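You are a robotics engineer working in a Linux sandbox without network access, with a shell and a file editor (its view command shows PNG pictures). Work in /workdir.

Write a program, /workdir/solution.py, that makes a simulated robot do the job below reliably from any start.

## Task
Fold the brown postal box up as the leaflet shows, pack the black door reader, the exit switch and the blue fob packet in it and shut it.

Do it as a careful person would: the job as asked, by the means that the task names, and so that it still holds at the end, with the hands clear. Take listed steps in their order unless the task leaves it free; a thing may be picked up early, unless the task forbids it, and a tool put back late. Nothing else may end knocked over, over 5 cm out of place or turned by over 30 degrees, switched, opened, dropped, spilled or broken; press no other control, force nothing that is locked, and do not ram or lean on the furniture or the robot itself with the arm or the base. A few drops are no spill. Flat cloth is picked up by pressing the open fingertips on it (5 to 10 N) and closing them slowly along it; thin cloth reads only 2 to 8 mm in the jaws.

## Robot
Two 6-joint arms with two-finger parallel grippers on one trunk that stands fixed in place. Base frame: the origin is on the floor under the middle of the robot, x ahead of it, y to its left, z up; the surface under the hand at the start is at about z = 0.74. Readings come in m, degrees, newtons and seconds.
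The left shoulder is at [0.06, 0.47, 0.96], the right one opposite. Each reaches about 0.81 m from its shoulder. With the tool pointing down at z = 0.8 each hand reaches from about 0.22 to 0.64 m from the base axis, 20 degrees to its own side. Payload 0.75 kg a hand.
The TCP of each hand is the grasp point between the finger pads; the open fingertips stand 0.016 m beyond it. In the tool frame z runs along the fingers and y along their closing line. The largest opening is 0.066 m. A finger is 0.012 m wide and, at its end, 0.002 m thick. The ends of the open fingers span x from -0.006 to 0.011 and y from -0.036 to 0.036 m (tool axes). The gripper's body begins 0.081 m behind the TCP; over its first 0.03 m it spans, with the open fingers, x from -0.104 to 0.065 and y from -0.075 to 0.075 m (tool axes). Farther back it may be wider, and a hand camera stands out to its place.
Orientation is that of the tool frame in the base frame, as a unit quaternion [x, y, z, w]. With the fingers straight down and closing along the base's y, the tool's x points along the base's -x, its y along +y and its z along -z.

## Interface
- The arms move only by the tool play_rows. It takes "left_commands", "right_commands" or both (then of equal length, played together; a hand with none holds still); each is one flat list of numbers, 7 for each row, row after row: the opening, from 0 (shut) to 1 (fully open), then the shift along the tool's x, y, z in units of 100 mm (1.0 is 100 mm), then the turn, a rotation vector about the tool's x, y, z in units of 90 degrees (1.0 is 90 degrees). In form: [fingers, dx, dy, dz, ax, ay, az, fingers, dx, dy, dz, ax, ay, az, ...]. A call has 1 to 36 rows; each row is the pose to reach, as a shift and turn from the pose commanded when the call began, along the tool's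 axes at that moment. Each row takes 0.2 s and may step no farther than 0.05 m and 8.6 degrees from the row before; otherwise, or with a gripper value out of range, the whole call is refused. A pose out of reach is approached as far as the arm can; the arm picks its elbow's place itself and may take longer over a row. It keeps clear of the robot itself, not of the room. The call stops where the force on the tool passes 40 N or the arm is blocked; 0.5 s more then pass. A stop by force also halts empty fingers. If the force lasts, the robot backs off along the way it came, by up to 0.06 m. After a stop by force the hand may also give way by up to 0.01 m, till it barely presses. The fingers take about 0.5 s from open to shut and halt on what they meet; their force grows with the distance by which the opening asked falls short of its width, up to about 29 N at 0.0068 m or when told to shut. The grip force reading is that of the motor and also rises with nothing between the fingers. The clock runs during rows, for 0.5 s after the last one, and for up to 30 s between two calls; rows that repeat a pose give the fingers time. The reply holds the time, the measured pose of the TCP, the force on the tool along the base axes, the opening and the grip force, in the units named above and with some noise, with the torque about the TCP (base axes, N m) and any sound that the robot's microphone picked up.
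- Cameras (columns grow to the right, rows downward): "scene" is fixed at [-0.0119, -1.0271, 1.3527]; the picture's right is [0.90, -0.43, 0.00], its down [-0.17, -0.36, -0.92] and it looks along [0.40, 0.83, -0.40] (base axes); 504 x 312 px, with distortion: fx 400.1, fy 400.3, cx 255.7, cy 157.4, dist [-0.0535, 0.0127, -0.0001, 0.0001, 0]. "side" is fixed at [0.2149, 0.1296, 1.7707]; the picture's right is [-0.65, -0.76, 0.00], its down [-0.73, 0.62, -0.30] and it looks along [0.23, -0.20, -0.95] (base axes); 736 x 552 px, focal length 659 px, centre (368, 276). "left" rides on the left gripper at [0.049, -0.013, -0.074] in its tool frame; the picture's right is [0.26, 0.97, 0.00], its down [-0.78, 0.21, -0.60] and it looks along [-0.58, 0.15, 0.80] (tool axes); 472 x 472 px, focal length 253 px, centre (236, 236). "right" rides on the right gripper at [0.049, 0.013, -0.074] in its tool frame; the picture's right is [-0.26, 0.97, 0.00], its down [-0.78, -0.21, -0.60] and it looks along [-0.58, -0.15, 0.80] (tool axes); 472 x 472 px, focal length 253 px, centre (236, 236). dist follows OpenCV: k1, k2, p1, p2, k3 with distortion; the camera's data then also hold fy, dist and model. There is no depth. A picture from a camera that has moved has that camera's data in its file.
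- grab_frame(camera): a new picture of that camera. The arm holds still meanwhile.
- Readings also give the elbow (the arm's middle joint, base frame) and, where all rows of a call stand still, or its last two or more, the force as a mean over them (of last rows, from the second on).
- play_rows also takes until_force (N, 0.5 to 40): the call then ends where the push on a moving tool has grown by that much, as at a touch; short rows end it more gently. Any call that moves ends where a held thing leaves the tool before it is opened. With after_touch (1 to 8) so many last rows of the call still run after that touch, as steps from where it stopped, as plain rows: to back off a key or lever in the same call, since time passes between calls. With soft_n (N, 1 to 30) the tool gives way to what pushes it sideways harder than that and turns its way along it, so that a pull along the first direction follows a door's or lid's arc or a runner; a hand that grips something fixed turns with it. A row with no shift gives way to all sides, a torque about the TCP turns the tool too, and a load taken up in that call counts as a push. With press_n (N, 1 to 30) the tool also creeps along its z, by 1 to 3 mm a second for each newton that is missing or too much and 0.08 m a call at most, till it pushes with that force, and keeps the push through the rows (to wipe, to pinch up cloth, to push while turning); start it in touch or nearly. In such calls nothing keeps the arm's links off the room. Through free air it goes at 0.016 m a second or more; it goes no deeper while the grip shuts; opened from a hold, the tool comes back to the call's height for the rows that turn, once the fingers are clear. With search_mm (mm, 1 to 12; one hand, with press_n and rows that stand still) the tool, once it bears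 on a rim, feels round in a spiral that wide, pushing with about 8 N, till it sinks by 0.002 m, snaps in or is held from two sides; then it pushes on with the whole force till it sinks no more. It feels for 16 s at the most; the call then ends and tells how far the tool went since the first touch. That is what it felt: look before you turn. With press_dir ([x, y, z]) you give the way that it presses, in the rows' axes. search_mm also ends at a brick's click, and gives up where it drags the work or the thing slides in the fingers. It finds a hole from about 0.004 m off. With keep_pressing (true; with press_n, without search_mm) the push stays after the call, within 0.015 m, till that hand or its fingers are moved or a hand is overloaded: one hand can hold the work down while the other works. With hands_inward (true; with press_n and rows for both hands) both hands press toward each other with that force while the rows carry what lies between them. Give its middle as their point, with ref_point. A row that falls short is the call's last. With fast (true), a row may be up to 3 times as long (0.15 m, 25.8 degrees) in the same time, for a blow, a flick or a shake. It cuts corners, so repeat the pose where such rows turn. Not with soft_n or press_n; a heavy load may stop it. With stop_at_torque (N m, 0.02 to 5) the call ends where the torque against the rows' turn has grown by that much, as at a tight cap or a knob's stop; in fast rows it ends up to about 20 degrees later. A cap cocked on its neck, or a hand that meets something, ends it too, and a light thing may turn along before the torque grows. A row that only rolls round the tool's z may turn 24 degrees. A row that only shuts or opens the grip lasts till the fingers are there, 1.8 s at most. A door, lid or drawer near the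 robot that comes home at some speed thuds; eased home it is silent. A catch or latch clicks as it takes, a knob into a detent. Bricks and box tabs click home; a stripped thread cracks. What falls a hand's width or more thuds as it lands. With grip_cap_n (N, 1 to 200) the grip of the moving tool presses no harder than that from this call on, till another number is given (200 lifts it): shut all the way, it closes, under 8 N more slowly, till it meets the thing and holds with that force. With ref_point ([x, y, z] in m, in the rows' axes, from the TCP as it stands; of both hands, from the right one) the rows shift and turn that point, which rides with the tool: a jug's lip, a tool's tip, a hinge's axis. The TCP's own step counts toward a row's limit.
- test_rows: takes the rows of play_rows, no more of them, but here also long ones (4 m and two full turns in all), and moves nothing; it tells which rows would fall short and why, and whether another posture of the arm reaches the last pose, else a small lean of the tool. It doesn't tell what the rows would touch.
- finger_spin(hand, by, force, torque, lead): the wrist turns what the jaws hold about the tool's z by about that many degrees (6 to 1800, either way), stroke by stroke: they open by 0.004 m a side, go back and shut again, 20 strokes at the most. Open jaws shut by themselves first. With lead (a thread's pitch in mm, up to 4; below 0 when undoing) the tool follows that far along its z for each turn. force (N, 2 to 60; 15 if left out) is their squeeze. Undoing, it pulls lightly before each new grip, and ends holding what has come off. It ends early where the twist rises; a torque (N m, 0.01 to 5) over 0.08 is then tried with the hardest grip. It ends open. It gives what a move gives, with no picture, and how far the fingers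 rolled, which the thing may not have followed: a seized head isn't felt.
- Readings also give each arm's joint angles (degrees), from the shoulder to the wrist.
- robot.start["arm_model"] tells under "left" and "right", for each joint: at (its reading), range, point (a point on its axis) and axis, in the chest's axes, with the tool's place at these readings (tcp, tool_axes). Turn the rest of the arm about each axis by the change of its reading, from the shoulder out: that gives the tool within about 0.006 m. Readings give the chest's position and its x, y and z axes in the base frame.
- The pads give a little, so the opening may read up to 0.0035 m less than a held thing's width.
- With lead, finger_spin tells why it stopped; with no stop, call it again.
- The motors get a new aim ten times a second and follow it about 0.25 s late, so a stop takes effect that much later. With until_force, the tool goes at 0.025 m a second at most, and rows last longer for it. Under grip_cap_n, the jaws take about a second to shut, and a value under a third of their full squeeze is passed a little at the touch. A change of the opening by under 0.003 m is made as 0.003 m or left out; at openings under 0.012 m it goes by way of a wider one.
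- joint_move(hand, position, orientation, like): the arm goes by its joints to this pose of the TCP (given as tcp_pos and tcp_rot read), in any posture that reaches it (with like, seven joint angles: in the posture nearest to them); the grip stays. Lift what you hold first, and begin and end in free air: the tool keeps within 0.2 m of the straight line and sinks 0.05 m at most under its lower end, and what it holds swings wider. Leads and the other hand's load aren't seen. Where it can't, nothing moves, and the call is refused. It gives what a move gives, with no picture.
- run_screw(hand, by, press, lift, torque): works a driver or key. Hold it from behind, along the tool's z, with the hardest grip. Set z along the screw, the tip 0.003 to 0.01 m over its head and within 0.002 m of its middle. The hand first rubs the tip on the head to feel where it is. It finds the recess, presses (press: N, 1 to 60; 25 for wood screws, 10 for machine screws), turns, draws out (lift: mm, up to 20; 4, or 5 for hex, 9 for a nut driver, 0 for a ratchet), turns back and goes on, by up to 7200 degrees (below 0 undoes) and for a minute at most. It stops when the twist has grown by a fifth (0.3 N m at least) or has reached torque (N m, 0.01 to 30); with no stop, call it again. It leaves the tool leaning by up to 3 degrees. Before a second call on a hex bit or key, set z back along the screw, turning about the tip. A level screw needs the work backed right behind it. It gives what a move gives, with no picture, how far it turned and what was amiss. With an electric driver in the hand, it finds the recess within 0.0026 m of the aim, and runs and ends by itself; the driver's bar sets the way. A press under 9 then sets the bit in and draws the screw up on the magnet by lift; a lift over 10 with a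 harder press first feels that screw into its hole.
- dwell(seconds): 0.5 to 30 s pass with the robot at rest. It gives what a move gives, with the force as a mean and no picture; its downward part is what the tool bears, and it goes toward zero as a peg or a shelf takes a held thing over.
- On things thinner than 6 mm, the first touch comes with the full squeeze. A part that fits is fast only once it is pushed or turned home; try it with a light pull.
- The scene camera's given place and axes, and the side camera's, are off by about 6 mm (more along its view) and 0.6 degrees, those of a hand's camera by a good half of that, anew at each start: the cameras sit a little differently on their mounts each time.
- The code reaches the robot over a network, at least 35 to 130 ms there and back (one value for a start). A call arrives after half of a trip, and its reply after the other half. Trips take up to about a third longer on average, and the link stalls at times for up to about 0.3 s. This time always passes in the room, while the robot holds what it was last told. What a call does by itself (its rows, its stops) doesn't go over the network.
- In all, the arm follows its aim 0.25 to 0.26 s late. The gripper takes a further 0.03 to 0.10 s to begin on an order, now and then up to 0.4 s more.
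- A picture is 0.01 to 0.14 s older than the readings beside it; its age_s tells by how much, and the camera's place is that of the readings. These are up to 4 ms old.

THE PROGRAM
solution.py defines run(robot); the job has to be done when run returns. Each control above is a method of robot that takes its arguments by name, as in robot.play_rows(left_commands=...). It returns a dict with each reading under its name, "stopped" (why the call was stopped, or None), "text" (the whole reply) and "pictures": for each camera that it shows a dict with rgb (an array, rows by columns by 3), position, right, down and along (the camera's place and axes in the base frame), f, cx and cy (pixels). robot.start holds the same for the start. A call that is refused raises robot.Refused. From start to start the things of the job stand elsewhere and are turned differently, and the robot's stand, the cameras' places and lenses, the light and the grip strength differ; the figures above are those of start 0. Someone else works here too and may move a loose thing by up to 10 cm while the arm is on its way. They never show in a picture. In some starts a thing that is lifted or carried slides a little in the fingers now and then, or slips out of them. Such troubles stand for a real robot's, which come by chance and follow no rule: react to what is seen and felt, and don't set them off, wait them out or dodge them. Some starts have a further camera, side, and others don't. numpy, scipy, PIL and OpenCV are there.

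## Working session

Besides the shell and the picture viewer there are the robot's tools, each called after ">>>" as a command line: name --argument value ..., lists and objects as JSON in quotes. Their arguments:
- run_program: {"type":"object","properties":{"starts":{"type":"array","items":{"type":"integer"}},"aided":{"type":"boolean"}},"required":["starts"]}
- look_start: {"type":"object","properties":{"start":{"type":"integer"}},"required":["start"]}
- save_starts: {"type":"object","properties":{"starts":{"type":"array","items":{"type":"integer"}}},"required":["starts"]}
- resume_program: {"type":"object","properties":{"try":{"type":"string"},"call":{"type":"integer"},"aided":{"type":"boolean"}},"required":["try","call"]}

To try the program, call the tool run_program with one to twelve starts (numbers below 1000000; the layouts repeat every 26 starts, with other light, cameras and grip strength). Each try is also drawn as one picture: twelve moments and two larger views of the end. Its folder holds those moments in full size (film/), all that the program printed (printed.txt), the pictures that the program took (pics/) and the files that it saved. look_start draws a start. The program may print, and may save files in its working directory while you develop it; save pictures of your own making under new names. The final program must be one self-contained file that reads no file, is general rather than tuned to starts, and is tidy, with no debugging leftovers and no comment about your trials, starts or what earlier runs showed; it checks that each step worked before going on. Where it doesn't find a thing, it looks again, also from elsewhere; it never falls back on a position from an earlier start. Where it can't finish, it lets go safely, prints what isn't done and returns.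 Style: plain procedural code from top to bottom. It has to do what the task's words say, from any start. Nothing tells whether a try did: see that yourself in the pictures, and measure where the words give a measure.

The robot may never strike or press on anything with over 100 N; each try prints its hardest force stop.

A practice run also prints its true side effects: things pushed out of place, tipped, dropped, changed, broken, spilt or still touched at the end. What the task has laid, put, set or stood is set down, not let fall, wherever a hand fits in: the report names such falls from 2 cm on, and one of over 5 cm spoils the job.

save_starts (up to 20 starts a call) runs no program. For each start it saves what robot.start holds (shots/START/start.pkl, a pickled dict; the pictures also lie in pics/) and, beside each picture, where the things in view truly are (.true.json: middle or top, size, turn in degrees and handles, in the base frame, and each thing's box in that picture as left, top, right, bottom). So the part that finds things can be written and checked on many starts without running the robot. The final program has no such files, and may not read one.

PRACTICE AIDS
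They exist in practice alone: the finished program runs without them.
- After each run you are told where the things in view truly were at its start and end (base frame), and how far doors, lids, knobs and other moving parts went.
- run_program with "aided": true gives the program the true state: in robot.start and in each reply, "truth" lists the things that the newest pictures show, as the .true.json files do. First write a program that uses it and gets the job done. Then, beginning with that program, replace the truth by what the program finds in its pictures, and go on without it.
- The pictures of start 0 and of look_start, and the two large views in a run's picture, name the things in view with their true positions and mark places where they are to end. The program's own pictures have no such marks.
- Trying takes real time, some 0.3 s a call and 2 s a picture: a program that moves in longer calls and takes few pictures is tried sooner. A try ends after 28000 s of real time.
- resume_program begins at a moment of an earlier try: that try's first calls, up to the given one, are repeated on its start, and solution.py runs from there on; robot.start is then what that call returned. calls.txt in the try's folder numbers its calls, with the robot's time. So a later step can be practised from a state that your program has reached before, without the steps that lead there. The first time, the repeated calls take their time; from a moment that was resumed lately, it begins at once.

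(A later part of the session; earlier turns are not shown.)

```bash
cd /workdir && cat src/d_see.py src/e_box.py src/f_find.py
```

```text
# ---------------------------------------------------------------- pictures

TABLE_GREEN = np.array([0.79, 1.0, 0.8], np.float32)


def shot_of(picture, hand):
    """A hand camera's picture, white-balanced on the table and NaN on the hands, with what tells where it was taken."""
    arm, rgb = arms[hand], picture['rgb'].astype(np.float32)
    some = rgb[::3, ::3].reshape(-1, 3)
    red, green, blue = (some[some.max(1) < 240] * arm.gain).T
    table = (green > 1.1 * red) & (green > 1.05 * blue) & (green > 0.5) & (green < 1.5 * red)
    if table.sum() > 1000:
        arm.gain = arm.gain * TABLE_GREEN / np.median([red[table], green[table], blue[table]], 1)
    rgb = cv2.GaussianBlur(np.where(rgb > 245, (rgb * arm.gain).max(2, keepdims=True), rgb * arm.gain), (0, 0), 0.7)
    given = frame(picture['position'], squared_up(np.transpose([picture['right'], picture['down'], picture['along']])))
    shot = SimpleNamespace(rgb=rgb, light=rgb.max(2), hand=hand, f=picture['f'], centre=np.array([picture['cx'], picture['cy']]),
                           q=arm.q.copy(), width=arm.width, on_tool=inv(forward(arm, arm.q)[0]) @ given)
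    back = inv(camera_of(shot))
    hands = [(back @ T, body) for name, each in arms.items() for T, body in hand_solids(each, name != hand)]
    shot.rgb[cv2.dilate(silhouette(shot, hands, 1), np.ones((13, 13))) > 0] = np.nan
    return shot


def look(hand):
    return shot_of(job.robot.grab_frame(camera=hand)['pictures'][hand], hand)


def camera_of(shot):
    arm = arms[shot.hand]
    return forward(arm, shot.q + arm.offsets)[0] @ shot.on_tool @ nudge(arm.mount)


def pixels(shot, points):
    """Pixel places of points given in the camera's axes."""
    return shot.centre + shot.f * points[..., :2] / np.maximum(points[..., 2:], 1e-3)


def sample(image, places):
    """The image's values at these pixel places; NaN outside it."""
    flat = np.clip(places - 0.5, -9, 9999).astype(np.float32).reshape(-1, 2)
    grid = np.vstack([flat, np.zeros((-len(flat) % 512 + 512, 2), np.float32)]).reshape(-1, 512, 2)
    values = cv2.remap(image, grid[..., 0], grid[..., 1], cv2.INTER_LINEAR, borderValue=np.nan)
    return values.ravel()[:len(flat)].reshape(places.shape[:-1])


def warmth(shot):
    """About 0.27 on card, under 0.1 on grey things and 0 on the table."""
    red, blue = shot.rgb[..., 0], shot.rgb[..., 2]
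    return (red - blue) / (red + blue + 0.1)


# ---------------------------------------------------------------- fitting solids to pictures

def solid(corners, edges, spacing=4):
    """A convex solid (mm): its corners, and points along its edges, each with a neighbour on the same edge."""
    corners, pairs = np.array(corners, float), []
    for a, b in corners[np.array(edges)]:
        length = np.linalg.norm(b - a)
        for s in np.linspace(2.5, length - 2.5, int(length / spacing) * (length > 10)):
            pairs.append([a + (b - a) * s / length, a + (b - a) * (s + 1) / length])
    return SimpleNamespace(corners=corners * MM, points=np.array(pairs) * MM)


def slab(outline, thickness):
    n = len(outline)
    edges = [(i + k, (i + 1) % n + k) for i in range(n) for k in (0, n)] + [(i, i + n) for i in range(n)]
    return solid([(x, y, z) for z in (0, thickness) for x, y in outline], edges)


def silhouette(shot, solids, scale):
    """A mask of the (pose in the camera's axes, solid) pairs, at this scale of the picture."""
    mask = np.zeros((np.array(shot.rgb.shape[:2]) * scale).astype(int), np.float32)
    for T, body in solids:
        corners = apply(T, body.corners)
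        ahead, behind = corners[corners[:, 2] > 0.02], corners[corners[:, 2] <= 0.02]
        if len(ahead):
            share = (ahead[:, None, 2:] - 0.02) / (ahead[:, None, 2:] - behind[:, 2:])
            corners = np.vstack([ahead, *(ahead[:, None] + share * (behind - ahead[:, None]))])
            hull = cv2.convexHull(((pixels(shot, corners) * scale - 0.5) * 16).astype(np.int32))
            cv2.fillConvexPoly(mask, hull, 1, shift=4)
    return mask


def edge_pixels(shot, solids):
    return pixels(shot, np.vstack([apply(T, body.points) for T, body in solids]))


def outline_of(shot, solids, reach):
    """Which edge points lie on the silhouette's rim, with their pixel places and outward normals."""
    mask, pairs = silhouette(shot, solids, 2), edge_pixels(shot, solids)
    at, normal = pairs[:, 0], unit((pairs[:, 1] - pairs[:, 0])[:, ::-1] * [1, -1] + 1e-9)
    normal *= np.where(sample(mask, 2 * (at + 1.5 * normal)) < 0.5, 1, -1)[:, None]
    covered = [sample(mask, 2 * (at + d * normal)) for d in (-1.5, 0.9, 2 + reach / 2, 2 + reach)]
    rim = np.flatnonzero((covered[0] > 0.5) & (covered[1] < 0.5) & ~(covered[2] > 0.5) & ~(covered[3] > 0.5))
    return rim, at[rim], normal[rim]


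def find_steps(image, at, normal, reach):
    """Along each normal, the offset at which the image falls most, and by how much."""
    steps = np.arange(-reach - 1.5, reach + 1.6, 0.5)
    values = sample(image, at[:, None] + steps[None, :, None] * normal[:, None])
    fall, steps = np.nan_to_num(values[:, :-4] - values[:, 4:]), steps[2:-2]
    best = 1 + np.argmax((fall * (1 - 0.3 * np.abs(steps) / reach))[:, 1:-1], 1)
    a, b, c = (fall[np.arange(len(best)), best + k] for k in (-1, 0, 1))
    offset = steps[best] + 0.5 * np.clip(0.5 * (a - c) / np.minimum(a - 2 * b + c, -1e-9), -1, 1)
    return offset, np.where((a > 0) & (c > 0), b, 0)


def fit_edges(views, values, spread, reaches, least):
    """Moves the solids' rims onto the steps in the pictures. A view is (shot, image, solids for the values).
    Gives the values, their information matrix and the number of edge points that fit."""
    first, spread = values, np.array(spread, float)
    for reach in reaches:
        rates, offsets, scale = [], [], 0.5 + reach / 8
        for shot, image, solids_at in views:
            rim, at, normal = outline_of(shot, solids_at(values), reach)
            offset, strength = find_steps(image, at, normal, reach)
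            moved = [edge_pixels(shot, solids_at(values + step))[rim, 0] for step in np.diag(spread) / 100]
            rates.append(100 * ((moved - at) * normal).sum(2).T[strength > least] / scale)
            offsets.append(offset[strength > least] / scale)
        J, offset, step = np.vstack(rates), np.concatenate(offsets), np.zeros(len(values))
        for share in (4, 2, 1.5, 1, 1, 1):
            weight = 1 / (1 + ((offset - J @ step) / share) ** 2) ** 2
            information = (J.T * weight) @ J
            step = np.linalg.solve(information + np.eye(len(values)), (J.T * weight) @ offset + (first - values) / spread)
        values = values + step * spread
    return values, information / np.outer(spread, spread), int((weight > 0.3).sum())


def fit_area(views, values, scans):
    """Moves the solids so that they cover the most of the pictures' likeness, one value at a time.
    A scan is (which value, the changes to try, the cost of a unit of change)."""
    small = [cv2.resize(np.nan_to_num(image), None, fx=0.5, fy=0.5, interpolation=cv2.INTER_AREA) for _, image, _ in views]
    for index, changes, cost in scans:
        trials = values + np.outer(changes, np.eye(len(values))[index])
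        scores = [sum((silhouette(shot, solids_at(trial), 0.5) * image).sum()
                      for (shot, _, solids_at), image in zip(views, small)) for trial in trials]
        values = trials[np.argmax(scores - cost * np.abs(changes))]
    return values


def place_scans(*steps):
    """Scans for x, y and turn, from coarse to fine steps (mm)."""
    return [(i, np.arange(-3, 4) * step * MM * (5 if i == 2 else 1), 1) for step in steps for i in range(3)]


# ---------------------------------------------------------------- the box (mm on the flat blank)
# The box's frame lies under the middle of its base, with the front wall toward +y and the lid toward -y.

X, Y, Z = np.eye(3)


def both_halves(half):
    return half + [(-x, y) for x, y in half[::-1]]


PANELS = {  # panel: parent, middle of its crease, direction in which it reaches out, outline
    'base': (None, (0, -81.5), Y, both_halves([(91.5, 81.5), (91.5, -81.5)])),
    'front wall': ('base', (0, 81.5), Y, both_halves([(92.5, 129), (92.5, 81.5)])),
    'wall top': ('front wall', (0, 129), Y, both_halves([(88.5, 136), (88.5, 129)])),
    'inner wall': ('wall top', (0, 136), Y, both_halves([(35, 186), (65, 186), (67, 183), (86, 183), (88.5, 136)])),
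    'back wall': ('base', (0, -81.5), -Y, both_halves([(91, -81.5), (91, -130)])),
    'lid': ('back wall', (0, -130), -Y, both_halves([(87, -130), (87, -283)])),
    'lid flap': ('lid', (0, -283), -Y, both_halves([(82, -283), (71, -322)]))}
for side, s in (('far', 1), ('near', -1)):
    for name, parent, middle, out, outline in (
            ('side', 'base', (91.5, 0), s * X, [(91.5, 78.5), (139.5, 78.5), (139.5, -78.5), (91.5, -78.5)]),
            ('front ear', side + ' side', (116.5, 78.5), Y,
             [(94.4, 78.5), (94.4, 138.5), (127, 138.5), (138, 118), (138, 78.5)]),
            ('back ear', side + ' side', (116.5, -78.5), -Y,
             [(94.4, -78.5), (94.4, -133.5), (127, -133.5), (138, -113), (138, -78.5)]),
            ('wing', 'lid', (87, -208), s * X,
             [(87, -135), (98, -139), (110, -150), (120, -165), (127.5, -180), (127.5, -260.5), (87, -275)])):
        PANELS[f'{side} {name}'] = (parent, (s * middle[0], middle[1]), out, [(s * x, y) for x, y in outline])
SLABS = {panel: slab(outline, 3) for panel, (_, _, _, outline) in PANELS.items()}


def folded(angles):
    """For each panel, what takes its points from the flat blank to where these fold angles (degrees) put them."""
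    poses = {None: np.eye(4)}
    for panel, (parent, middle, out, _) in PANELS.items():
        poses[panel] = poses[parent] @ hinge(np.array([*middle, 1.5]) * MM, cross(out, Z), np.radians(angles.get(panel, 0)))
    return poses


def box_solids(T, angles):
    poses = folded(angles)
    return [(T @ poses[panel], body) for panel, body in SLABS.items()]


def standing(x, y, yaw, z=TABLE):
    return frame([x, y, z], turn([0, 0, yaw]))


def place_of(T):
    return np.array([T[0, 3], T[1, 3], np.arctan2(T[1, 0], T[0, 0])])


# ---------------------------------------------------------------- finding the hands, the box and the goods

def finger(mirror, length):
    tips = np.array([[8.1, 0.8, 18.4], [-1.9, 0.45, 17.4]])
    ridges = np.array([[0.21, 0.42, -1], [-0.35, 0.09, -1], [0.21, 0.09, -1], [-0.35, 0.42, -1]])
    corners = np.vstack([tips, np.vstack([tips, tips]) + length * ridges])
    return solid(corners * [1, mirror, 1], [(0, 1), (0, 2), (1, 3)], 1.5)


TIPS, FINGERS = ({mirror: finger(mirror, length) for mirror in (1, -1)} for length in (25, 75))
PALM = slab(both_halves([(100, 75), (100, -75)]), -220)


def hand_solids(arm, whole):
    fingers = [(arm.pose @ frame([0, mirror * arm.width / 2, 0]), body) for mirror, body in FINGERS.items()]
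    return fingers + [(arm.pose @ frame([-0.015, 0, -0.05]), PALM)] * whole


def sight_fingers(shot):
    """Where the camera sits on the tool, by the open fingertips in its picture."""
    def solids_at(mount):
        return [(inv(shot.on_tool @ nudge(mount)) @ frame([0, mirror * shot.width / 2, 0]), body) for mirror, body in TIPS.items()]

    view = shot, -np.minimum(shot.light, 1.1), solids_at
    return fit_edges([view], arms[shot.hand].mount, [0.004, 0.004, 0.008] + [0.007] * 3, (20, 12, 6, 3, 2), 0.15)


def sight_blank(shot, reaches):
    """Where the camera stands in the flat blank's frame."""
    camera = inv(job.box) @ camera_of(shot)
    view = shot, shot.rgb[..., 0] - shot.rgb[..., 2], lambda twist: box_solids(inv(camera @ nudge(twist)), {})
    twist, information, count = fit_edges([view], np.zeros(6), np.repeat([0.001, 0.004], 3) * reaches[0], reaches, 0.1)
    return camera @ nudge(twist), information, count


def root_of(information, noise):
    """Square root of an information matrix after this much more noise."""
    blurred = np.linalg.solve(np.eye(6) + information @ np.diag(np.repeat(noise, 3) ** 2), information)
    values, vectors = np.linalg.eigh((blurred + blurred.T) / 2)
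    return (vectors * np.sqrt(np.maximum(values, 0))).T


def fit_arms(sights, mounts):
    """Fits the joints' zero errors, the hand cameras' mounts and the blank's place to all sights of it."""
    spread = np.tile([0.02, 0.015, 0.015, 0.04, 0.04, 0.05] + [0.003, 0.003, 0.006] + [0.005] * 3, 2)

    def errors(values):
        job.box = standing(*values[24:])
        for arm, part in zip(arms.values(), values[:24].reshape(2, 12)):
            arm.offsets, arm.mount = part[:6], part[6:]
        parts = [root @ twist_of(inv(job.box @ camera) @ camera_of(shot)) for shot, camera, root in sights]
        parts += [root @ (arms[hand].mount - mount) for hand, mount, root in mounts]
        return np.concatenate([values[:24] / spread, *parts])

    values = np.concatenate([np.r_[arm.offsets, arm.mount] for arm in arms.values()] + [place_of(job.box)])
    for _ in range(6):
        error = errors(values)
        J = np.transpose([(errors(values + step) - error) / 1e-6 for step in 1e-6 * np.eye(27)])
        weight = np.r_[np.ones(24), 1 / (1 + (error[24:] / max(3, 3 * np.median(np.abs(error[24:])))) ** 2)]
        values = values - np.linalg.solve((J.T * weight) @ J + np.eye(27), (J.T * weight) @ error)
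    error = errors(values)
    take_readings(job.reply)
    for arm in arms.values():
        arm.aim = forward(arm, arm.aim_q + arm.offsets)[0]
    return np.sqrt(np.mean(error[24:] ** 2))


def card_likeness(shot):
    likeness = np.clip((warmth(shot) - 0.18) / 0.05, -1, 1)
    return cv2.dilate(np.nan_to_num(likeness, nan=-1), np.ones((3, 3))) + 0 * likeness


def fit_box(shots, expected, steps, guess=()):
    """Fits the box's place and fold angles to pictures; panels with an expected angle are sought at any angle.
    Gives the place, the angles and the share of the outline that agrees with the pictures."""
    angles = {**job.angles, **dict(guess), **expected}
    panels = [panel for panel in PANELS if panel in expected or abs(angles.get(panel, 0)) > 4]

    def views(image_of):
        return [(shot, image_of(shot), lambda values, back=inv(camera_of(shot)): box_solids(
            back @ standing(*values[:3]), {**angles, **dict(zip(panels, values[3:]))})) for shot in shots]

    values = np.r_[place_of(job.box), [angles[panel] for panel in panels]]
    swings = [(3 + panels.index(panel), np.arange(-70 if 'ear' in panel else 0, 161, 5) - angle, 1)
              for panel, angle in expected.items()]
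    values[:3] = fit_area(views(card_likeness), values, swings + place_scans(*steps))[:3]
    values = fit_area(views(card_likeness), values, swings + place_scans(2))
    spread = [0.003, 0.003, 0.02] + [3 if panel in expected else 0.4 for panel in panels]
    values = fit_edges(views(warmth), values, spread, (6, 4, 3, 2), 0.05)[0]
    falls = []
    for shot, image, solids_at in views(warmth):
        _, at, normal = outline_of(shot, solids_at(values), 4)
        falls += list(sample(image, at - 4 * normal) - sample(image, at + 4 * normal))
    seen, right = np.isfinite(falls).sum(), (np.array(falls) > 0.08).sum()
    job.quality = right, right / max(seen, 1)
    return standing(*values[:3]), {**angles, **dict(zip(panels, values[3:]))}, right / max(seen, 56)


GOODS = {'door reader': (90, 44, 18), 'exit switch': (70, 44, 18), 'fob packet': (70, 45, 17)}
GRID = 2 * MM


def from_above(shot, image, middle, reach):
    """The image laid on the level plane through a point, this far round it, and the places of its cells."""
    steps = np.arange(-reach, reach, GRID)
    cells = middle + np.stack(np.broadcast_arrays(steps[:, None], steps, 0), -1)
    return sample(image, pixels(shot, apply(inv(camera_of(shot)), cells))), cells


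def learn_colour_cast(picture, hand):
    """Sets a camera's white balance by the least red part of the tabletop, which is the bare table."""
    shot, middle = shot_of(picture, hand), np.array([0.48, 0.28 if hand == 'left' else -0.28, TABLE])
    colours = np.array([from_above(shot, shot.rgb[..., k].copy(), middle, 0.26)[0].ravel() for k in range(3)])
    colours = colours[:, colours.min(0) > 0.1]
    order = np.argsort(colours[0] / colours[1])
    arms[hand].gain = arms[hand].gain * TABLE_GREEN / np.median(colours[:, order[:len(order) // 3]], 1)


def ramp(values, zero, one):
    return np.clip((values - zero) / (one - zero), 0, 1)


def closed(image, size):
    """The image with its lows filled in where they are at most this many cells wide."""
    return cv2.morphologyEx(np.nan_to_num(image), cv2.MORPH_CLOSE, np.ones((size + 1, size + 1))) + 0 * image


def marks_of(name, yaw, red, green, blue):
    """What tells one of the goods at this turn: (feature, weight, where round its middle, the feature's value where unseen)."""
    (length, width, _), back = GOODS[name], turn([0, 0, -yaw])[:2, :2]
    u, v = np.tensordot(back, np.mgrid[-33:34, -33:34] * GRID / MM, 1)
    out, tint = np.maximum(np.abs(u) - length / 2, np.abs(v) - width / 2), (red - green) / (red + green + 0.1)
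    if name == 'exit switch':
        button, steel = np.hypot(u - 13, v), ramp(np.abs(tint - 0.025), 0.1, 0.075)
        ink = ramp(green / (closed(green, 4) + 0.01), 0.96, 0.8)
        along, across = np.abs(np.tensordot(back, np.gradient(np.log(red + 0.1)), 1))
        rim = ramp(np.abs(out), 3, 0)
        return [(ramp(tint, -0.04, -0.18), 0.7, ramp(button, 13, 10), 0.3),
                (1 - steel, -0.7, ramp(button, 13, 16) * ramp(out, -1, -4), 0.3),
                (ink * steel, 0.35, ramp(np.abs(u + 18), 13, 10) * ramp(np.abs(v), 6, 2), 0),
                (ink, -0.5, ramp(np.abs(v), 6, 9) * ramp(out, -3, -6) * (u < 0), 0),
                (ramp(across - 2 * along, 0, 0.06), 0.35, rim * (np.abs(u) < length / 2 - 3), 0.2),
                (ramp(along - 2 * across, 0, 0.06), 0.2, rim * (np.abs(v) < width / 2 - 3), 0.2)]
    if name == 'door reader':
        grey = ramp(np.abs(tint - 0.01), 0.075, 0.05)
        colour = closed(grey * ramp(green, 0.85, 0.45), 6)
        face = closed(colour, 22) * closed(grey * ramp(green, 1.15, 0.9), 6)
    else:
        face = colour = closed(ramp((blue - red) / (blue + red + 0.1), 0.1, 0.25), 6)
    return [(face, 1, ramp(out, 1, -2) * ramp(out, -12, -8), 0.3), (colour, -1.25, ramp(out, 0, 6) * ramp(out, 12, 10), 0.3)]


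def find_good(shot, name, near, within):
    """The pose of one of the goods if it lies at the height of a point and this near to it, else None."""
    face = near + Z * GOODS[name][2] * MM * (1 if name == 'exit switch' else 0.75)
    planes, (cells, *_) = zip(*(from_above(shot, shot.rgb[..., k].copy(), face, within + 0.06) for k in range(3)))
    yaws = np.radians(np.arange(0, 360 if name == 'exit switch' else 180, 6))
    scores = [sum(weight * cv2.filter2D(np.nan_to_num(feature, nan=unseen).astype(np.float32), -1, where / where.sum())
                  for feature, weight, where, unseen in marks_of(name, yaw, *planes)) for yaw in yaws]
    scores = np.array(scores) * (np.abs(cells - face).max(2) < within)
    best = np.unravel_index(scores.argmax(), scores.shape)
    job.quality = scores[best], cells[best[1:]]
    if scores[best] < 0.5:
        return None
    weights = np.maximum(scores - scores[best] + 0.04, 0) * (np.linalg.norm(cells - cells[best[1:]], axis=2) < 0.02)
    x, y, _ = np.tensordot(weights.sum(0), cells) / weights.sum()
    return standing(x, y, np.angle(weights.sum((1, 2)) @ np.exp(2j * yaws)) / 2, near[2])
```

>>> run_program --starts '[235,236,237,238,239,240,241,242,243,244,245,246]'

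```text
start 235: the program ran to its end; ended at 1170 s after 555 calls; force stops 0; side effects: none; picture: runs/092_start235/film.png
truly, at the start (base frame, m): brown postal box middle [0.35, 0.15, 0.741], turned -180.0 degrees; black door reader middle [0.336, -0.398, 0.757], turned 177.0 degrees; brown postal box inside top [0.35, 0.148, 0.743], turned -180.0 degrees; exit switch middle [0.34, -0.313, 0.757], turned 177.0 degrees; blue fob packet middle [0.344, -0.23, 0.756], turned 177.0 degrees; brown postal box back wall middle [0.35, 0.044, 0.741], turned to -0.0 degrees (shut 90.0, open 0.0); order board middle [0.34, -0.308, 0.744], turned 177.0 degrees; brown postal box lid middle [0.35, -0.057, 0.741], turned to 0.0 degrees (shut 90.0, open 0.0); brown postal box left back ear middle [0.465, 0.044, 0.741], turned to 0.0 degrees (shut 90.0, open 0.0); brown postal box right back ear middle [0.235, 0.044, 0.741], turned to 0.0 degrees (shut 90.0, open 0.0); brown postal box lid flap middle [0.35, -0.153, 0.741], turned to 0.0 degrees (shut 90.0, open 0.0); brown postal box left lid wing middle [0.455, -0.06, 0.741], turned to 0.0 degrees (shut 90.0, open 0.0); brown postal box right lid wing middle [0.245, -0.06, 0.741], turned to 0.0 degrees (shut 90.0, open 0.0); brown postal box left side middle [0.466, 0.15, 0.741], turned to 0.0 degrees (shut 90.0, open 0.0); brown postal box right side middle [0.234, 0.15, 0.741], turned to 0.0 degrees (shut 90.0, open 0.0); brown postal box front wall middle [0.35, 0.255, 0.741], turned to -0.0 degrees (shut 90.0, open 0.0)
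truly, at the end (base frame, m): brown postal box middle [0.383, 0.06, 0.741], turned 179.0 degrees; black door reader middle [0.389, 0.014, 0.752], turned 179.0 degrees; brown postal box inside top [0.383, 0.058, 0.743], turned 179.0 degrees; exit switch middle [0.415, 0.085, 0.752], turned -92.0 degrees; blue fob packet middle [0.352, 0.081, 0.751], turned -91.0 degrees; order board middle [0.34, -0.308, 0.744], turned 177.0 degrees; brown postal box wall top middle [0.384, 0.138, 0.79], turned to 87.8 degrees (shut 90.0, open 0.0); brown postal box right front ear middle [0.322, 0.139, 0.766], turned to 89.6 degrees (shut 90.0, open 0.0); brown postal box front wall middle [0.384, 0.142, 0.766], turned to 89.4 degrees (shut 90.0, open 0.0); brown postal box lid flap middle [0.384, 0.13, 0.772], turned to 87.6 degrees (shut 90.0, open 0.0); brown postal box inner wall middle [0.384, 0.135, 0.766], turned to 91.3 degrees (shut 90.0, open 0.0); brown postal box left front ear middle [0.446, 0.138, 0.766], turned to 89.6 degrees (shut 90.0, open 0.0); brown postal box lid middle [0.383, 0.053, 0.79], turned to 91.9 degrees (shut 90.0, open 0.0); brown postal box right lid wing middle [0.296, 0.057, 0.772], turned to 91.1 degrees (shut 90.0, open 0.0); brown postal box right side middle [0.292, 0.061, 0.766], turned to 89.9 degrees (shut 90.0, open 0.0); brown postal box back wall middle [0.382, -0.023, 0.766], turned to 87.3 degrees (shut 90.0, open 0.0)
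truly, parts that move: brown postal box back wall turns from 90 (shut) to 0 (open) degrees: -0 at the start, -0.2 to 90.5 on the way, 87.3 at the end; brown postal box lid turns from 90 (shut) to 0 (open) degrees: 0 at the start, -0.8 to 92.1 on the way, 91.9 at the end; brown postal box left back ear turns from 90 (shut) to 0 (open) degrees: 0 at the start, -73 to 152.4 on the way, 89.4 at the end; brown postal box right back ear turns from 90 (shut) to 0 (open) degrees: 0 at the start, -70.6 to 154.5 on the way, 89.5 at the end; brown postal box lid flap turns from 90 (shut) to 0 (open) degrees: 0 at the start, 0 to 129.3 on the way, 87.6 at the end; brown postal box left lid wing turns from 90 (shut) to 0 (open) degrees: 0 at the start, 0 to 156.9 on the way, 92.4 at the end; brown postal box right lid wing turns from 90 (shut) to 0 (open) degrees: 0 at the start, 0 to 160.6 on the way, 91.1 at the end; brown postal box left side turns from 90 (shut) to 0 (open) degrees: 0 at the start, 0 to 159.1 on the way, 90 at the end
The box is folded, packed and shut.

start 236: the program ran to its end; ended at 1166 s after 544 calls; force stops 0; side effects: none; picture: runs/092_start236/film.png
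truly, at the start (base frame, m): brown postal box middle [0.4, 0.2, 0.741], turned -180.0 degrees; black door reader middle [0.482, -0.244, 0.757], turned -73.0 degrees; brown postal box inside top [0.4, 0.198, 0.743], turned -180.0 degrees; exit switch middle [0.401, -0.269, 0.757], turned -73.0 degrees; blue fob packet middle [0.322, -0.293, 0.756], turned -73.0 degrees; brown postal box right back ear middle [0.285, 0.094, 0.741], turned to 0.0 degrees (shut 90.0, open 0.0); brown postal box back wall middle [0.4, 0.094, 0.741], turned to -0.0 degrees (shut 90.0, open 0.0); brown postal box right side middle [0.284, 0.2, 0.741], turned to 0.0 degrees (shut 90.0, open 0.0); brown postal box lid flap middle [0.4, -0.103, 0.741], turned to 0.0 degrees (shut 90.0, open 0.0); brown postal box right lid wing middle [0.295, -0.01, 0.741], turned to 0.0 degrees (shut 90.0, open 0.0); brown postal box lid middle [0.4, -0.007, 0.741], turned to 0.0 degrees (shut 90.0, open 0.0); order board middle [0.396, -0.27, 0.744], turned -73.0 degrees; brown postal box left back ear middle [0.515, 0.094, 0.741], turned to 0.0 degrees (shut 90.0, open 0.0); brown postal box right front ear middle [0.284, 0.307, 0.741], turned to -0.0 degrees (shut 90.0, open 0.0); brown postal box left side middle [0.516, 0.2, 0.741], turned to 0.0 degrees (shut 90.0, open 0.0); brown postal box front wall middle [0.4, 0.305, 0.741], turned to -0.0 degrees (shut 90.0, open 0.0)
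truly, at the end (base frame, m): brown postal box middle [0.375, 0.068, 0.741], turned 180.0 degrees; black door reader middle [0.377, 0.021, 0.752], turned 180.0 degrees; brown postal box inside top [0.375, 0.066, 0.743], turned 180.0 degrees; exit switch middle [0.406, 0.093, 0.752], turned -91.0 degrees; blue fob packet middle [0.345, 0.092, 0.751], turned -91.0 degrees; order board middle [0.396, -0.27, 0.744], turned -73.0 degrees; brown postal box wall top middle [0.376, 0.146, 0.79], turned to 87.4 degrees (shut 90.0, open 0.0); brown postal box right front ear middle [0.314, 0.147, 0.766], turned to 89.6 degrees (shut 90.0, open 0.0); brown postal box front wall middle [0.376, 0.15, 0.766], turned to 89.4 degrees (shut 90.0, open 0.0); brown postal box lid flap middle [0.376, 0.138, 0.773], turned to 87.8 degrees (shut 90.0, open 0.0); brown postal box inner wall middle [0.376, 0.143, 0.766], turned to 91.7 degrees (shut 90.0, open 0.0); brown postal box left front ear middle [0.438, 0.146, 0.766], turned to 89.6 degrees (shut 90.0, open 0.0); brown postal box lid middle [0.375, 0.061, 0.791], turned to 91.6 degrees (shut 90.0, open 0.0); brown postal box right lid wing middle [0.289, 0.065, 0.773], turned to 90.8 degrees (shut 90.0, open 0.0); brown postal box right side middle [0.284, 0.069, 0.766], turned to 89.9 degrees (shut 90.0, open 0.0); brown postal box back wall middle [0.375, -0.015, 0.766], turned to 87.3 degrees (shut 90.0, open 0.0)
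truly, parts that move: brown postal box right back ear turns from 90 (shut) to 0 (open) degrees: 0 at the start, -70.3 to 154.2 on the way, 89.6 at the end; brown postal box back wall turns from 90 (shut) to 0 (open) degrees: -0 at the start, -0.1 to 90.5 on the way, 87.3 at the end; brown postal box right side turns from 90 (shut) to 0 (open) degrees: 0 at the start, 0 to 158.2 on the way, 89.9 at the end; brown postal box lid flap turns from 90 (shut) to 0 (open) degrees: 0 at the start, 0 to 128.6 on the way, 87.8 at the end; brown postal box right lid wing turns from 90 (shut) to 0 (open) degrees: 0 at the start, 0 to 162.8 on the way, 90.8 at the end; brown postal box lid turns from 90 (shut) to 0 (open) degrees: 0 at the start, -0.8 to 91.7 on the way, 91.6 at the end; brown postal box left back ear turns from 90 (shut) to 0 (open) degrees: 0 at the start, -74 to 153.2 on the way, 89.4 at the end; brown postal box right front ear turns from 90 (shut) to 0 (open) degrees: -0 at the start, -70.4 to 152.8 on the way, 89.6 at the end
The box is folded, packed and shut.

start 237: the program ran to its end; ended at 1068 s after 520 calls; force stops 0; side effects: none; picture: runs/092_start237/film.png
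truly, at the start (base frame, m): brown postal box middle [0.45, 0.05, 0.741], turned -180.0 degrees; black door reader middle [0.522, -0.401, 0.757], turned -90.0 degrees; brown postal box inside top [0.45, 0.048, 0.743], turned -180.0 degrees; exit switch middle [0.437, -0.401, 0.757], turned -90.0 degrees; blue fob packet middle [0.354, -0.4, 0.756], turned -90.0 degrees; order board middle [0.432, -0.401, 0.744], turned -90.0 degrees; brown postal box lid flap middle [0.45, -0.253, 0.741], turned to 0.0 degrees (shut 90.0, open 0.0); brown postal box right side middle [0.334, 0.05, 0.741], turned to 0.0 degrees (shut 90.0, open 0.0); brown postal box right back ear middle [0.335, -0.056, 0.741], turned to 0.0 degrees (shut 90.0, open 0.0); brown postal box right lid wing middle [0.345, -0.16, 0.741], turned to 0.0 degrees (shut 90.0, open 0.0); brown postal box right front ear middle [0.334, 0.157, 0.741], turned to -0.0 degrees (shut 90.0, open 0.0); brown postal box lid middle [0.45, -0.157, 0.741], turned to 0.0 degrees (shut 90.0, open 0.0); brown postal box back wall middle [0.45, -0.056, 0.741], turned to -0.0 degrees (shut 90.0, open 0.0); brown postal box front wall middle [0.45, 0.155, 0.741], turned to -0.0 degrees (shut 90.0, open 0.0); brown postal box wall top middle [0.45, 0.183, 0.741], turned to -0.0 degrees (shut 90.0, open 0.0); brown postal box left lid wing middle [0.555, -0.16, 0.741], turned to 0.0 degrees (shut 90.0, open 0.0)
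truly, at the end (base frame, m): brown postal box middle [0.379, 0.058, 0.741], turned 178.0 degrees; black door reader middle [0.379, 0.014, 0.752], turned 180.0 degrees; brown postal box inside top [0.379, 0.056, 0.743], turned 178.0 degrees; exit switch middle [0.41, 0.086, 0.752], turned -91.0 degrees; blue fob packet middle [0.346, 0.081, 0.751], turned -91.0 degrees; order board middle [0.433, -0.4, 0.744], turned -90.0 degrees; brown postal box wall top middle [0.381, 0.136, 0.789], turned to 92.0 degrees (shut 90.0, open 0.0); brown postal box right front ear middle [0.319, 0.138, 0.765], turned to 89.6 degrees (shut 90.0, open 0.0); brown postal box front wall middle [0.381, 0.139, 0.766], turned to 89.4 degrees (shut 90.0, open 0.0); brown postal box inner wall middle [0.381, 0.132, 0.766], turned to 87.2 degrees (shut 90.0, open 0.0); brown postal box lid flap middle [0.381, 0.128, 0.771], turned to 87.2 degrees (shut 90.0, open 0.0); brown postal box left front ear middle [0.443, 0.134, 0.765], turned to 89.6 degrees (shut 90.0, open 0.0); brown postal box lid middle [0.379, 0.05, 0.79], turned to 92.4 degrees (shut 90.0, open 0.0); brown postal box right lid wing middle [0.292, 0.056, 0.771], turned to 90.4 degrees (shut 90.0, open 0.0); brown postal box right side middle [0.288, 0.06, 0.766], turned to 90.1 degrees (shut 90.0, open 0.0); brown postal box back wall middle [0.377, -0.025, 0.766], turned to 87.3 degrees (shut 90.0, open 0.0)
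truly, parts that move: brown postal box lid flap turns from 90 (shut) to 0 (open) degrees: 0 at the start, 0 to 125.7 on the way, 87.2 at the end; brown postal box right side turns from 90 (shut) to 0 (open) degrees: 0 at the start, 0 to 158.9 on the way, 90.1 at the end; brown postal box right back ear turns from 90 (shut) to 0 (open) degrees: 0 at the start, -72.6 to 152.5 on the way, 89.4 at the end; brown postal box right lid wing turns from 90 (shut) to 0 (open) degrees: 0 at the start, 0 to 161.7 on the way, 90.4 at the end; brown postal box right front ear turns from 90 (shut) to 0 (open) degrees: -0 at the start, -72.6 to 155.5 on the way, 89.6 at the end; brown postal box lid turns from 90 (shut) to 0 (open) degrees: 0 at the start, -0.8 to 92.4 on the way, 92.4 at the end; brown postal box back wall turns from 90 (shut) to 0 (open) degrees: -0 at the start, -0.8 to 90.5 on the way, 87.3 at the end; brown postal box front wall turns from 90 (shut) to 0 (open) degrees: -0 at the start, -0.1 to 90.6 on the way, 89.4 at the end
The box is folded, packed and shut.

start 238: the program ran to its end; ended at 1069 s after 511 calls; force stops 0; side effects: none; picture: runs/092_start238/film.png
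truly, at the start (base frame, m): brown postal box middle [0.35, 0.1, 0.741], turned -180.0 degrees; black door reader middle [0.435, -0.419, 0.757], turned -109.0 degrees; brown postal box inside top [0.35, 0.098, 0.743], turned -180.0 degrees; exit switch middle [0.355, -0.392, 0.757], turned -109.0 degrees; blue fob packet middle [0.276, -0.365, 0.756], turned -109.0 degrees; brown postal box back wall middle [0.35, -0.006, 0.741], turned to -0.0 degrees (shut 90.0, open 0.0); order board middle [0.35, -0.39, 0.744], turned -109.0 degrees; brown postal box left back ear middle [0.465, -0.006, 0.741], turned to 0.0 degrees (shut 90.0, open 0.0); brown postal box right back ear middle [0.235, -0.006, 0.741], turned to 0.0 degrees (shut 90.0, open 0.0); brown postal box left side middle [0.466, 0.1, 0.741], turned to 0.0 degrees (shut 90.0, open 0.0); brown postal box right side middle [0.234, 0.1, 0.741], turned to 0.0 degrees (shut 90.0, open 0.0); brown postal box lid middle [0.35, -0.107, 0.741], turned to 0.0 degrees (shut 90.0, open 0.0); brown postal box front wall middle [0.35, 0.205, 0.741], turned to -0.0 degrees (shut 90.0, open 0.0); brown postal box left lid wing middle [0.455, -0.11, 0.741], turned to 0.0 degrees (shut 90.0, open 0.0); brown postal box right lid wing middle [0.245, -0.11, 0.741], turned to 0.0 degrees (shut 90.0, open 0.0); brown postal box wall top middle [0.35, 0.233, 0.741], turned to -0.0 degrees (shut 90.0, open 0.0)
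truly, at the end (base frame, m): brown postal box middle [0.382, 0.058, 0.741], turned 179.0 degrees; black door reader middle [0.383, 0.013, 0.752], turned -180.0 degrees; brown postal box inside top [0.382, 0.057, 0.743], turned 179.0 degrees; exit switch middle [0.413, 0.084, 0.752], turned -91.0 degrees; blue fob packet middle [0.354, 0.08, 0.751], turned -92.0 degrees; order board middle [0.35, -0.39, 0.744], turned -109.0 degrees; brown postal box wall top middle [0.383, 0.137, 0.789], turned to 91.5 degrees (shut 90.0, open 0.0); brown postal box right front ear middle [0.321, 0.138, 0.766], turned to 89.6 degrees (shut 90.0, open 0.0); brown postal box front wall middle [0.383, 0.14, 0.766], turned to 89.4 degrees (shut 90.0, open 0.0); brown postal box lid flap middle [0.383, 0.129, 0.772], turned to 87.6 degrees (shut 90.0, open 0.0); brown postal box inner wall middle [0.383, 0.133, 0.766], turned to 87.6 degrees (shut 90.0, open 0.0); brown postal box left front ear middle [0.445, 0.136, 0.766], turned to 89.6 degrees (shut 90.0, open 0.0); brown postal box lid middle [0.382, 0.051, 0.79], turned to 91.9 degrees (shut 90.0, open 0.0); brown postal box right lid wing middle [0.296, 0.056, 0.772], turned to 91.5 degrees (shut 90.0, open 0.0); brown postal box right side middle [0.291, 0.06, 0.766], turned to 90.0 degrees (shut 90.0, open 0.0); brown postal box back wall middle [0.381, -0.024, 0.766], turned to 87.3 degrees (shut 90.0, open 0.0)
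truly, parts that move: brown postal box back wall turns from 90 (shut) to 0 (open) degrees: -0 at the start, -0.1 to 90.5 on the way, 87.3 at the end; brown postal box left back ear turns from 90 (shut) to 0 (open) degrees: 0 at the start, -72.4 to 151.6 on the way, 89.4 at the end; brown postal box right back ear turns from 90 (shut) to 0 (open) degrees: 0 at the start, -68.7 to 152.6 on the way, 89.4 at the end; brown postal box left side turns from 90 (shut) to 0 (open) degrees: 0 at the start, 0 to 158.9 on the way, 90 at the end; brown postal box right side turns from 90 (shut) to 0 (open) degrees: 0 at the start, 0 to 157.7 on the way, 90 at the end; brown postal box lid turns from 90 (shut) to 0 (open) degrees: 0 at the start, -0.5 to 91.9 on the way, 91.9 at the end; brown postal box front wall turns from 90 (shut) to 0 (open) degrees: -0 at the start, -0.7 to 90.4 on the way, 89.4 at the end; brown postal box left lid wing turns from 90 (shut) to 0 (open) degrees: 0 at the start, 0 to 160.5 on the way, 94.5 at the end
The box is folded, packed and shut.

start 239: the program ran to its end; ended at 1052 s after 513 calls; force stops 0; side effects: none; picture: runs/092_start239/film.png
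truly, at the start (base frame, m): brown postal box middle [0.35, 0.15, 0.741], turned -180.0 degrees; black door reader middle [0.241, -0.305, 0.757], turned 81.0 degrees; brown postal box inside top [0.35, 0.148, 0.743], turned -180.0 degrees; exit switch middle [0.325, -0.318, 0.757], turned 81.0 degrees; blue fob packet middle [0.407, -0.33, 0.756], turned 81.0 degrees; order board middle [0.33, -0.318, 0.744], turned 81.0 degrees; brown postal box back wall middle [0.35, 0.044, 0.741], turned to -0.0 degrees (shut 90.0, open 0.0); brown postal box right back ear middle [0.235, 0.044, 0.741], turned to 0.0 degrees (shut 90.0, open 0.0); brown postal box right lid wing middle [0.245, -0.06, 0.741], turned to 0.0 degrees (shut 90.0, open 0.0); brown postal box lid middle [0.35, -0.057, 0.741], turned to 0.0 degrees (shut 90.0, open 0.0); brown postal box right side middle [0.234, 0.15, 0.741], turned to 0.0 degrees (shut 90.0, open 0.0); brown postal box lid flap middle [0.35, -0.153, 0.741], turned to 0.0 degrees (shut 90.0, open 0.0); brown postal box left back ear middle [0.465, 0.044, 0.741], turned to 0.0 degrees (shut 90.0, open 0.0); brown postal box left lid wing middle [0.455, -0.06, 0.741], turned to 0.0 degrees (shut 90.0, open 0.0); brown postal box left side middle [0.466, 0.15, 0.741], turned to 0.0 degrees (shut 90.0, open 0.0); brown postal box front wall middle [0.35, 0.255, 0.741], turned to -0.0 degrees (shut 90.0, open 0.0)
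truly, at the end (base frame, m): brown postal box middle [0.38, 0.056, 0.741], turned 179.0 degrees; black door reader middle [0.383, 0.011, 0.752], turned -1.0 degrees; exit switch middle [0.411, 0.078, 0.752], turned 87.0 degrees; blue fob packet middle [0.351, 0.082, 0.751], turned 88.0 degrees; order board middle [0.33, -0.318, 0.744], turned 81.0 degrees; brown postal box wall top middle [0.381, 0.135, 0.789], turned to 92.0 degrees (shut 90.0, open 0.0); brown postal box front wall middle [0.382, 0.138, 0.766], turned to 89.4 degrees (shut 90.0, open 0.0); brown postal box lid flap middle [0.381, 0.126, 0.771], turned to 87.3 degrees (shut 90.0, open 0.0); brown postal box inner wall middle [0.381, 0.131, 0.766], turned to 87.2 degrees (shut 90.0, open 0.0); brown postal box left front ear middle [0.444, 0.133, 0.765], turned to 89.6 degrees (shut 90.0, open 0.0); brown postal box lid middle [0.379, 0.049, 0.79], turned to 92.2 degrees (shut 90.0, open 0.0); brown postal box back wall middle [0.378, -0.027, 0.766], turned to 87.3 degrees (shut 90.0, open 0.0); brown postal box right lid wing middle [0.293, 0.054, 0.772], turned to 90.8 degrees (shut 90.0, open 0.0); brown postal box right side middle [0.289, 0.058, 0.766], turned to 91.5 degrees (shut 90.0, open 0.0); brown postal box right back ear middle [0.314, -0.021, 0.765], turned to 89.5 degrees (shut 90.0, open 0.0); brown postal box left back ear middle [0.442, -0.024, 0.765], turned to 89.4 degrees (shut 90.0, open 0.0)
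truly, parts that move: brown postal box back wall turns from 90 (shut) to 0 (open) degrees: -0 at the start, -0.8 to 90.5 on the way, 87.3 at the end; brown postal box right back ear turns from 90 (shut) to 0 (open) degrees: 0 at the start, -70.3 to 152.9 on the way, 89.5 at the end; brown postal box right lid wing turns from 90 (shut) to 0 (open) degrees: 0 at the start, 0 to 162.5 on the way, 90.8 at the end; brown postal box lid turns from 90 (shut) to 0 (open) degrees: 0 at the start, -0.9 to 92.2 on the way, 92.2 at the end; brown postal box right side turns from 90 (shut) to 0 (open) degrees: 0 at the start, 0 to 158.2 on the way, 91.5 at the end; brown postal box lid flap turns from 90 (shut) to 0 (open) degrees: 0 at the start, 0 to 121.2 on the way, 87.3 at the end; brown postal box left back ear turns from 90 (shut) to 0 (open) degrees: 0 at the start, -71.8 to 150.7 on the way, 89.4 at the end; brown postal box left lid wing turns from 90 (shut) to 0 (open) degrees: 0 at the start, 0 to 154.4 on the way, 89.7 at the end
The box is folded, packed and shut.

start 240: the program ran to its end; ended at 1143 s after 543 calls; force stops 0; side effects: none; picture: runs/092_start240/film.png
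truly, at the start (base frame, m): brown postal box middle [0.45, 0.1, 0.741], turned -180.0 degrees; black door reader middle [0.522, -0.362, 0.757], turned -91.0 degrees; brown postal box inside top [0.45, 0.098, 0.743], turned -180.0 degrees; exit switch middle [0.437, -0.36, 0.757], turned -91.0 degrees; blue fob packet middle [0.354, -0.359, 0.756], turned -91.0 degrees; order board middle [0.432, -0.36, 0.744], turned -91.0 degrees; brown postal box lid flap middle [0.45, -0.203, 0.741], turned to 0.0 degrees (shut 90.0, open 0.0); brown postal box right back ear middle [0.335, -0.006, 0.741], turned to 0.0 degrees (shut 90.0, open 0.0); brown postal box right side middle [0.334, 0.1, 0.741], turned to 0.0 degrees (shut 90.0, open 0.0); brown postal box back wall middle [0.45, -0.006, 0.741], turned to -0.0 degrees (shut 90.0, open 0.0); brown postal box right lid wing middle [0.345, -0.11, 0.741], turned to 0.0 degrees (shut 90.0, open 0.0); brown postal box right front ear middle [0.334, 0.207, 0.741], turned to -0.0 degrees (shut 90.0, open 0.0); brown postal box lid middle [0.45, -0.107, 0.741], turned to 0.0 degrees (shut 90.0, open 0.0); brown postal box front wall middle [0.45, 0.205, 0.741], turned to -0.0 degrees (shut 90.0, open 0.0); brown postal box wall top middle [0.45, 0.233, 0.741], turned to -0.0 degrees (shut 90.0, open 0.0); brown postal box left back ear middle [0.565, -0.006, 0.741], turned to 0.0 degrees (shut 90.0, open 0.0)
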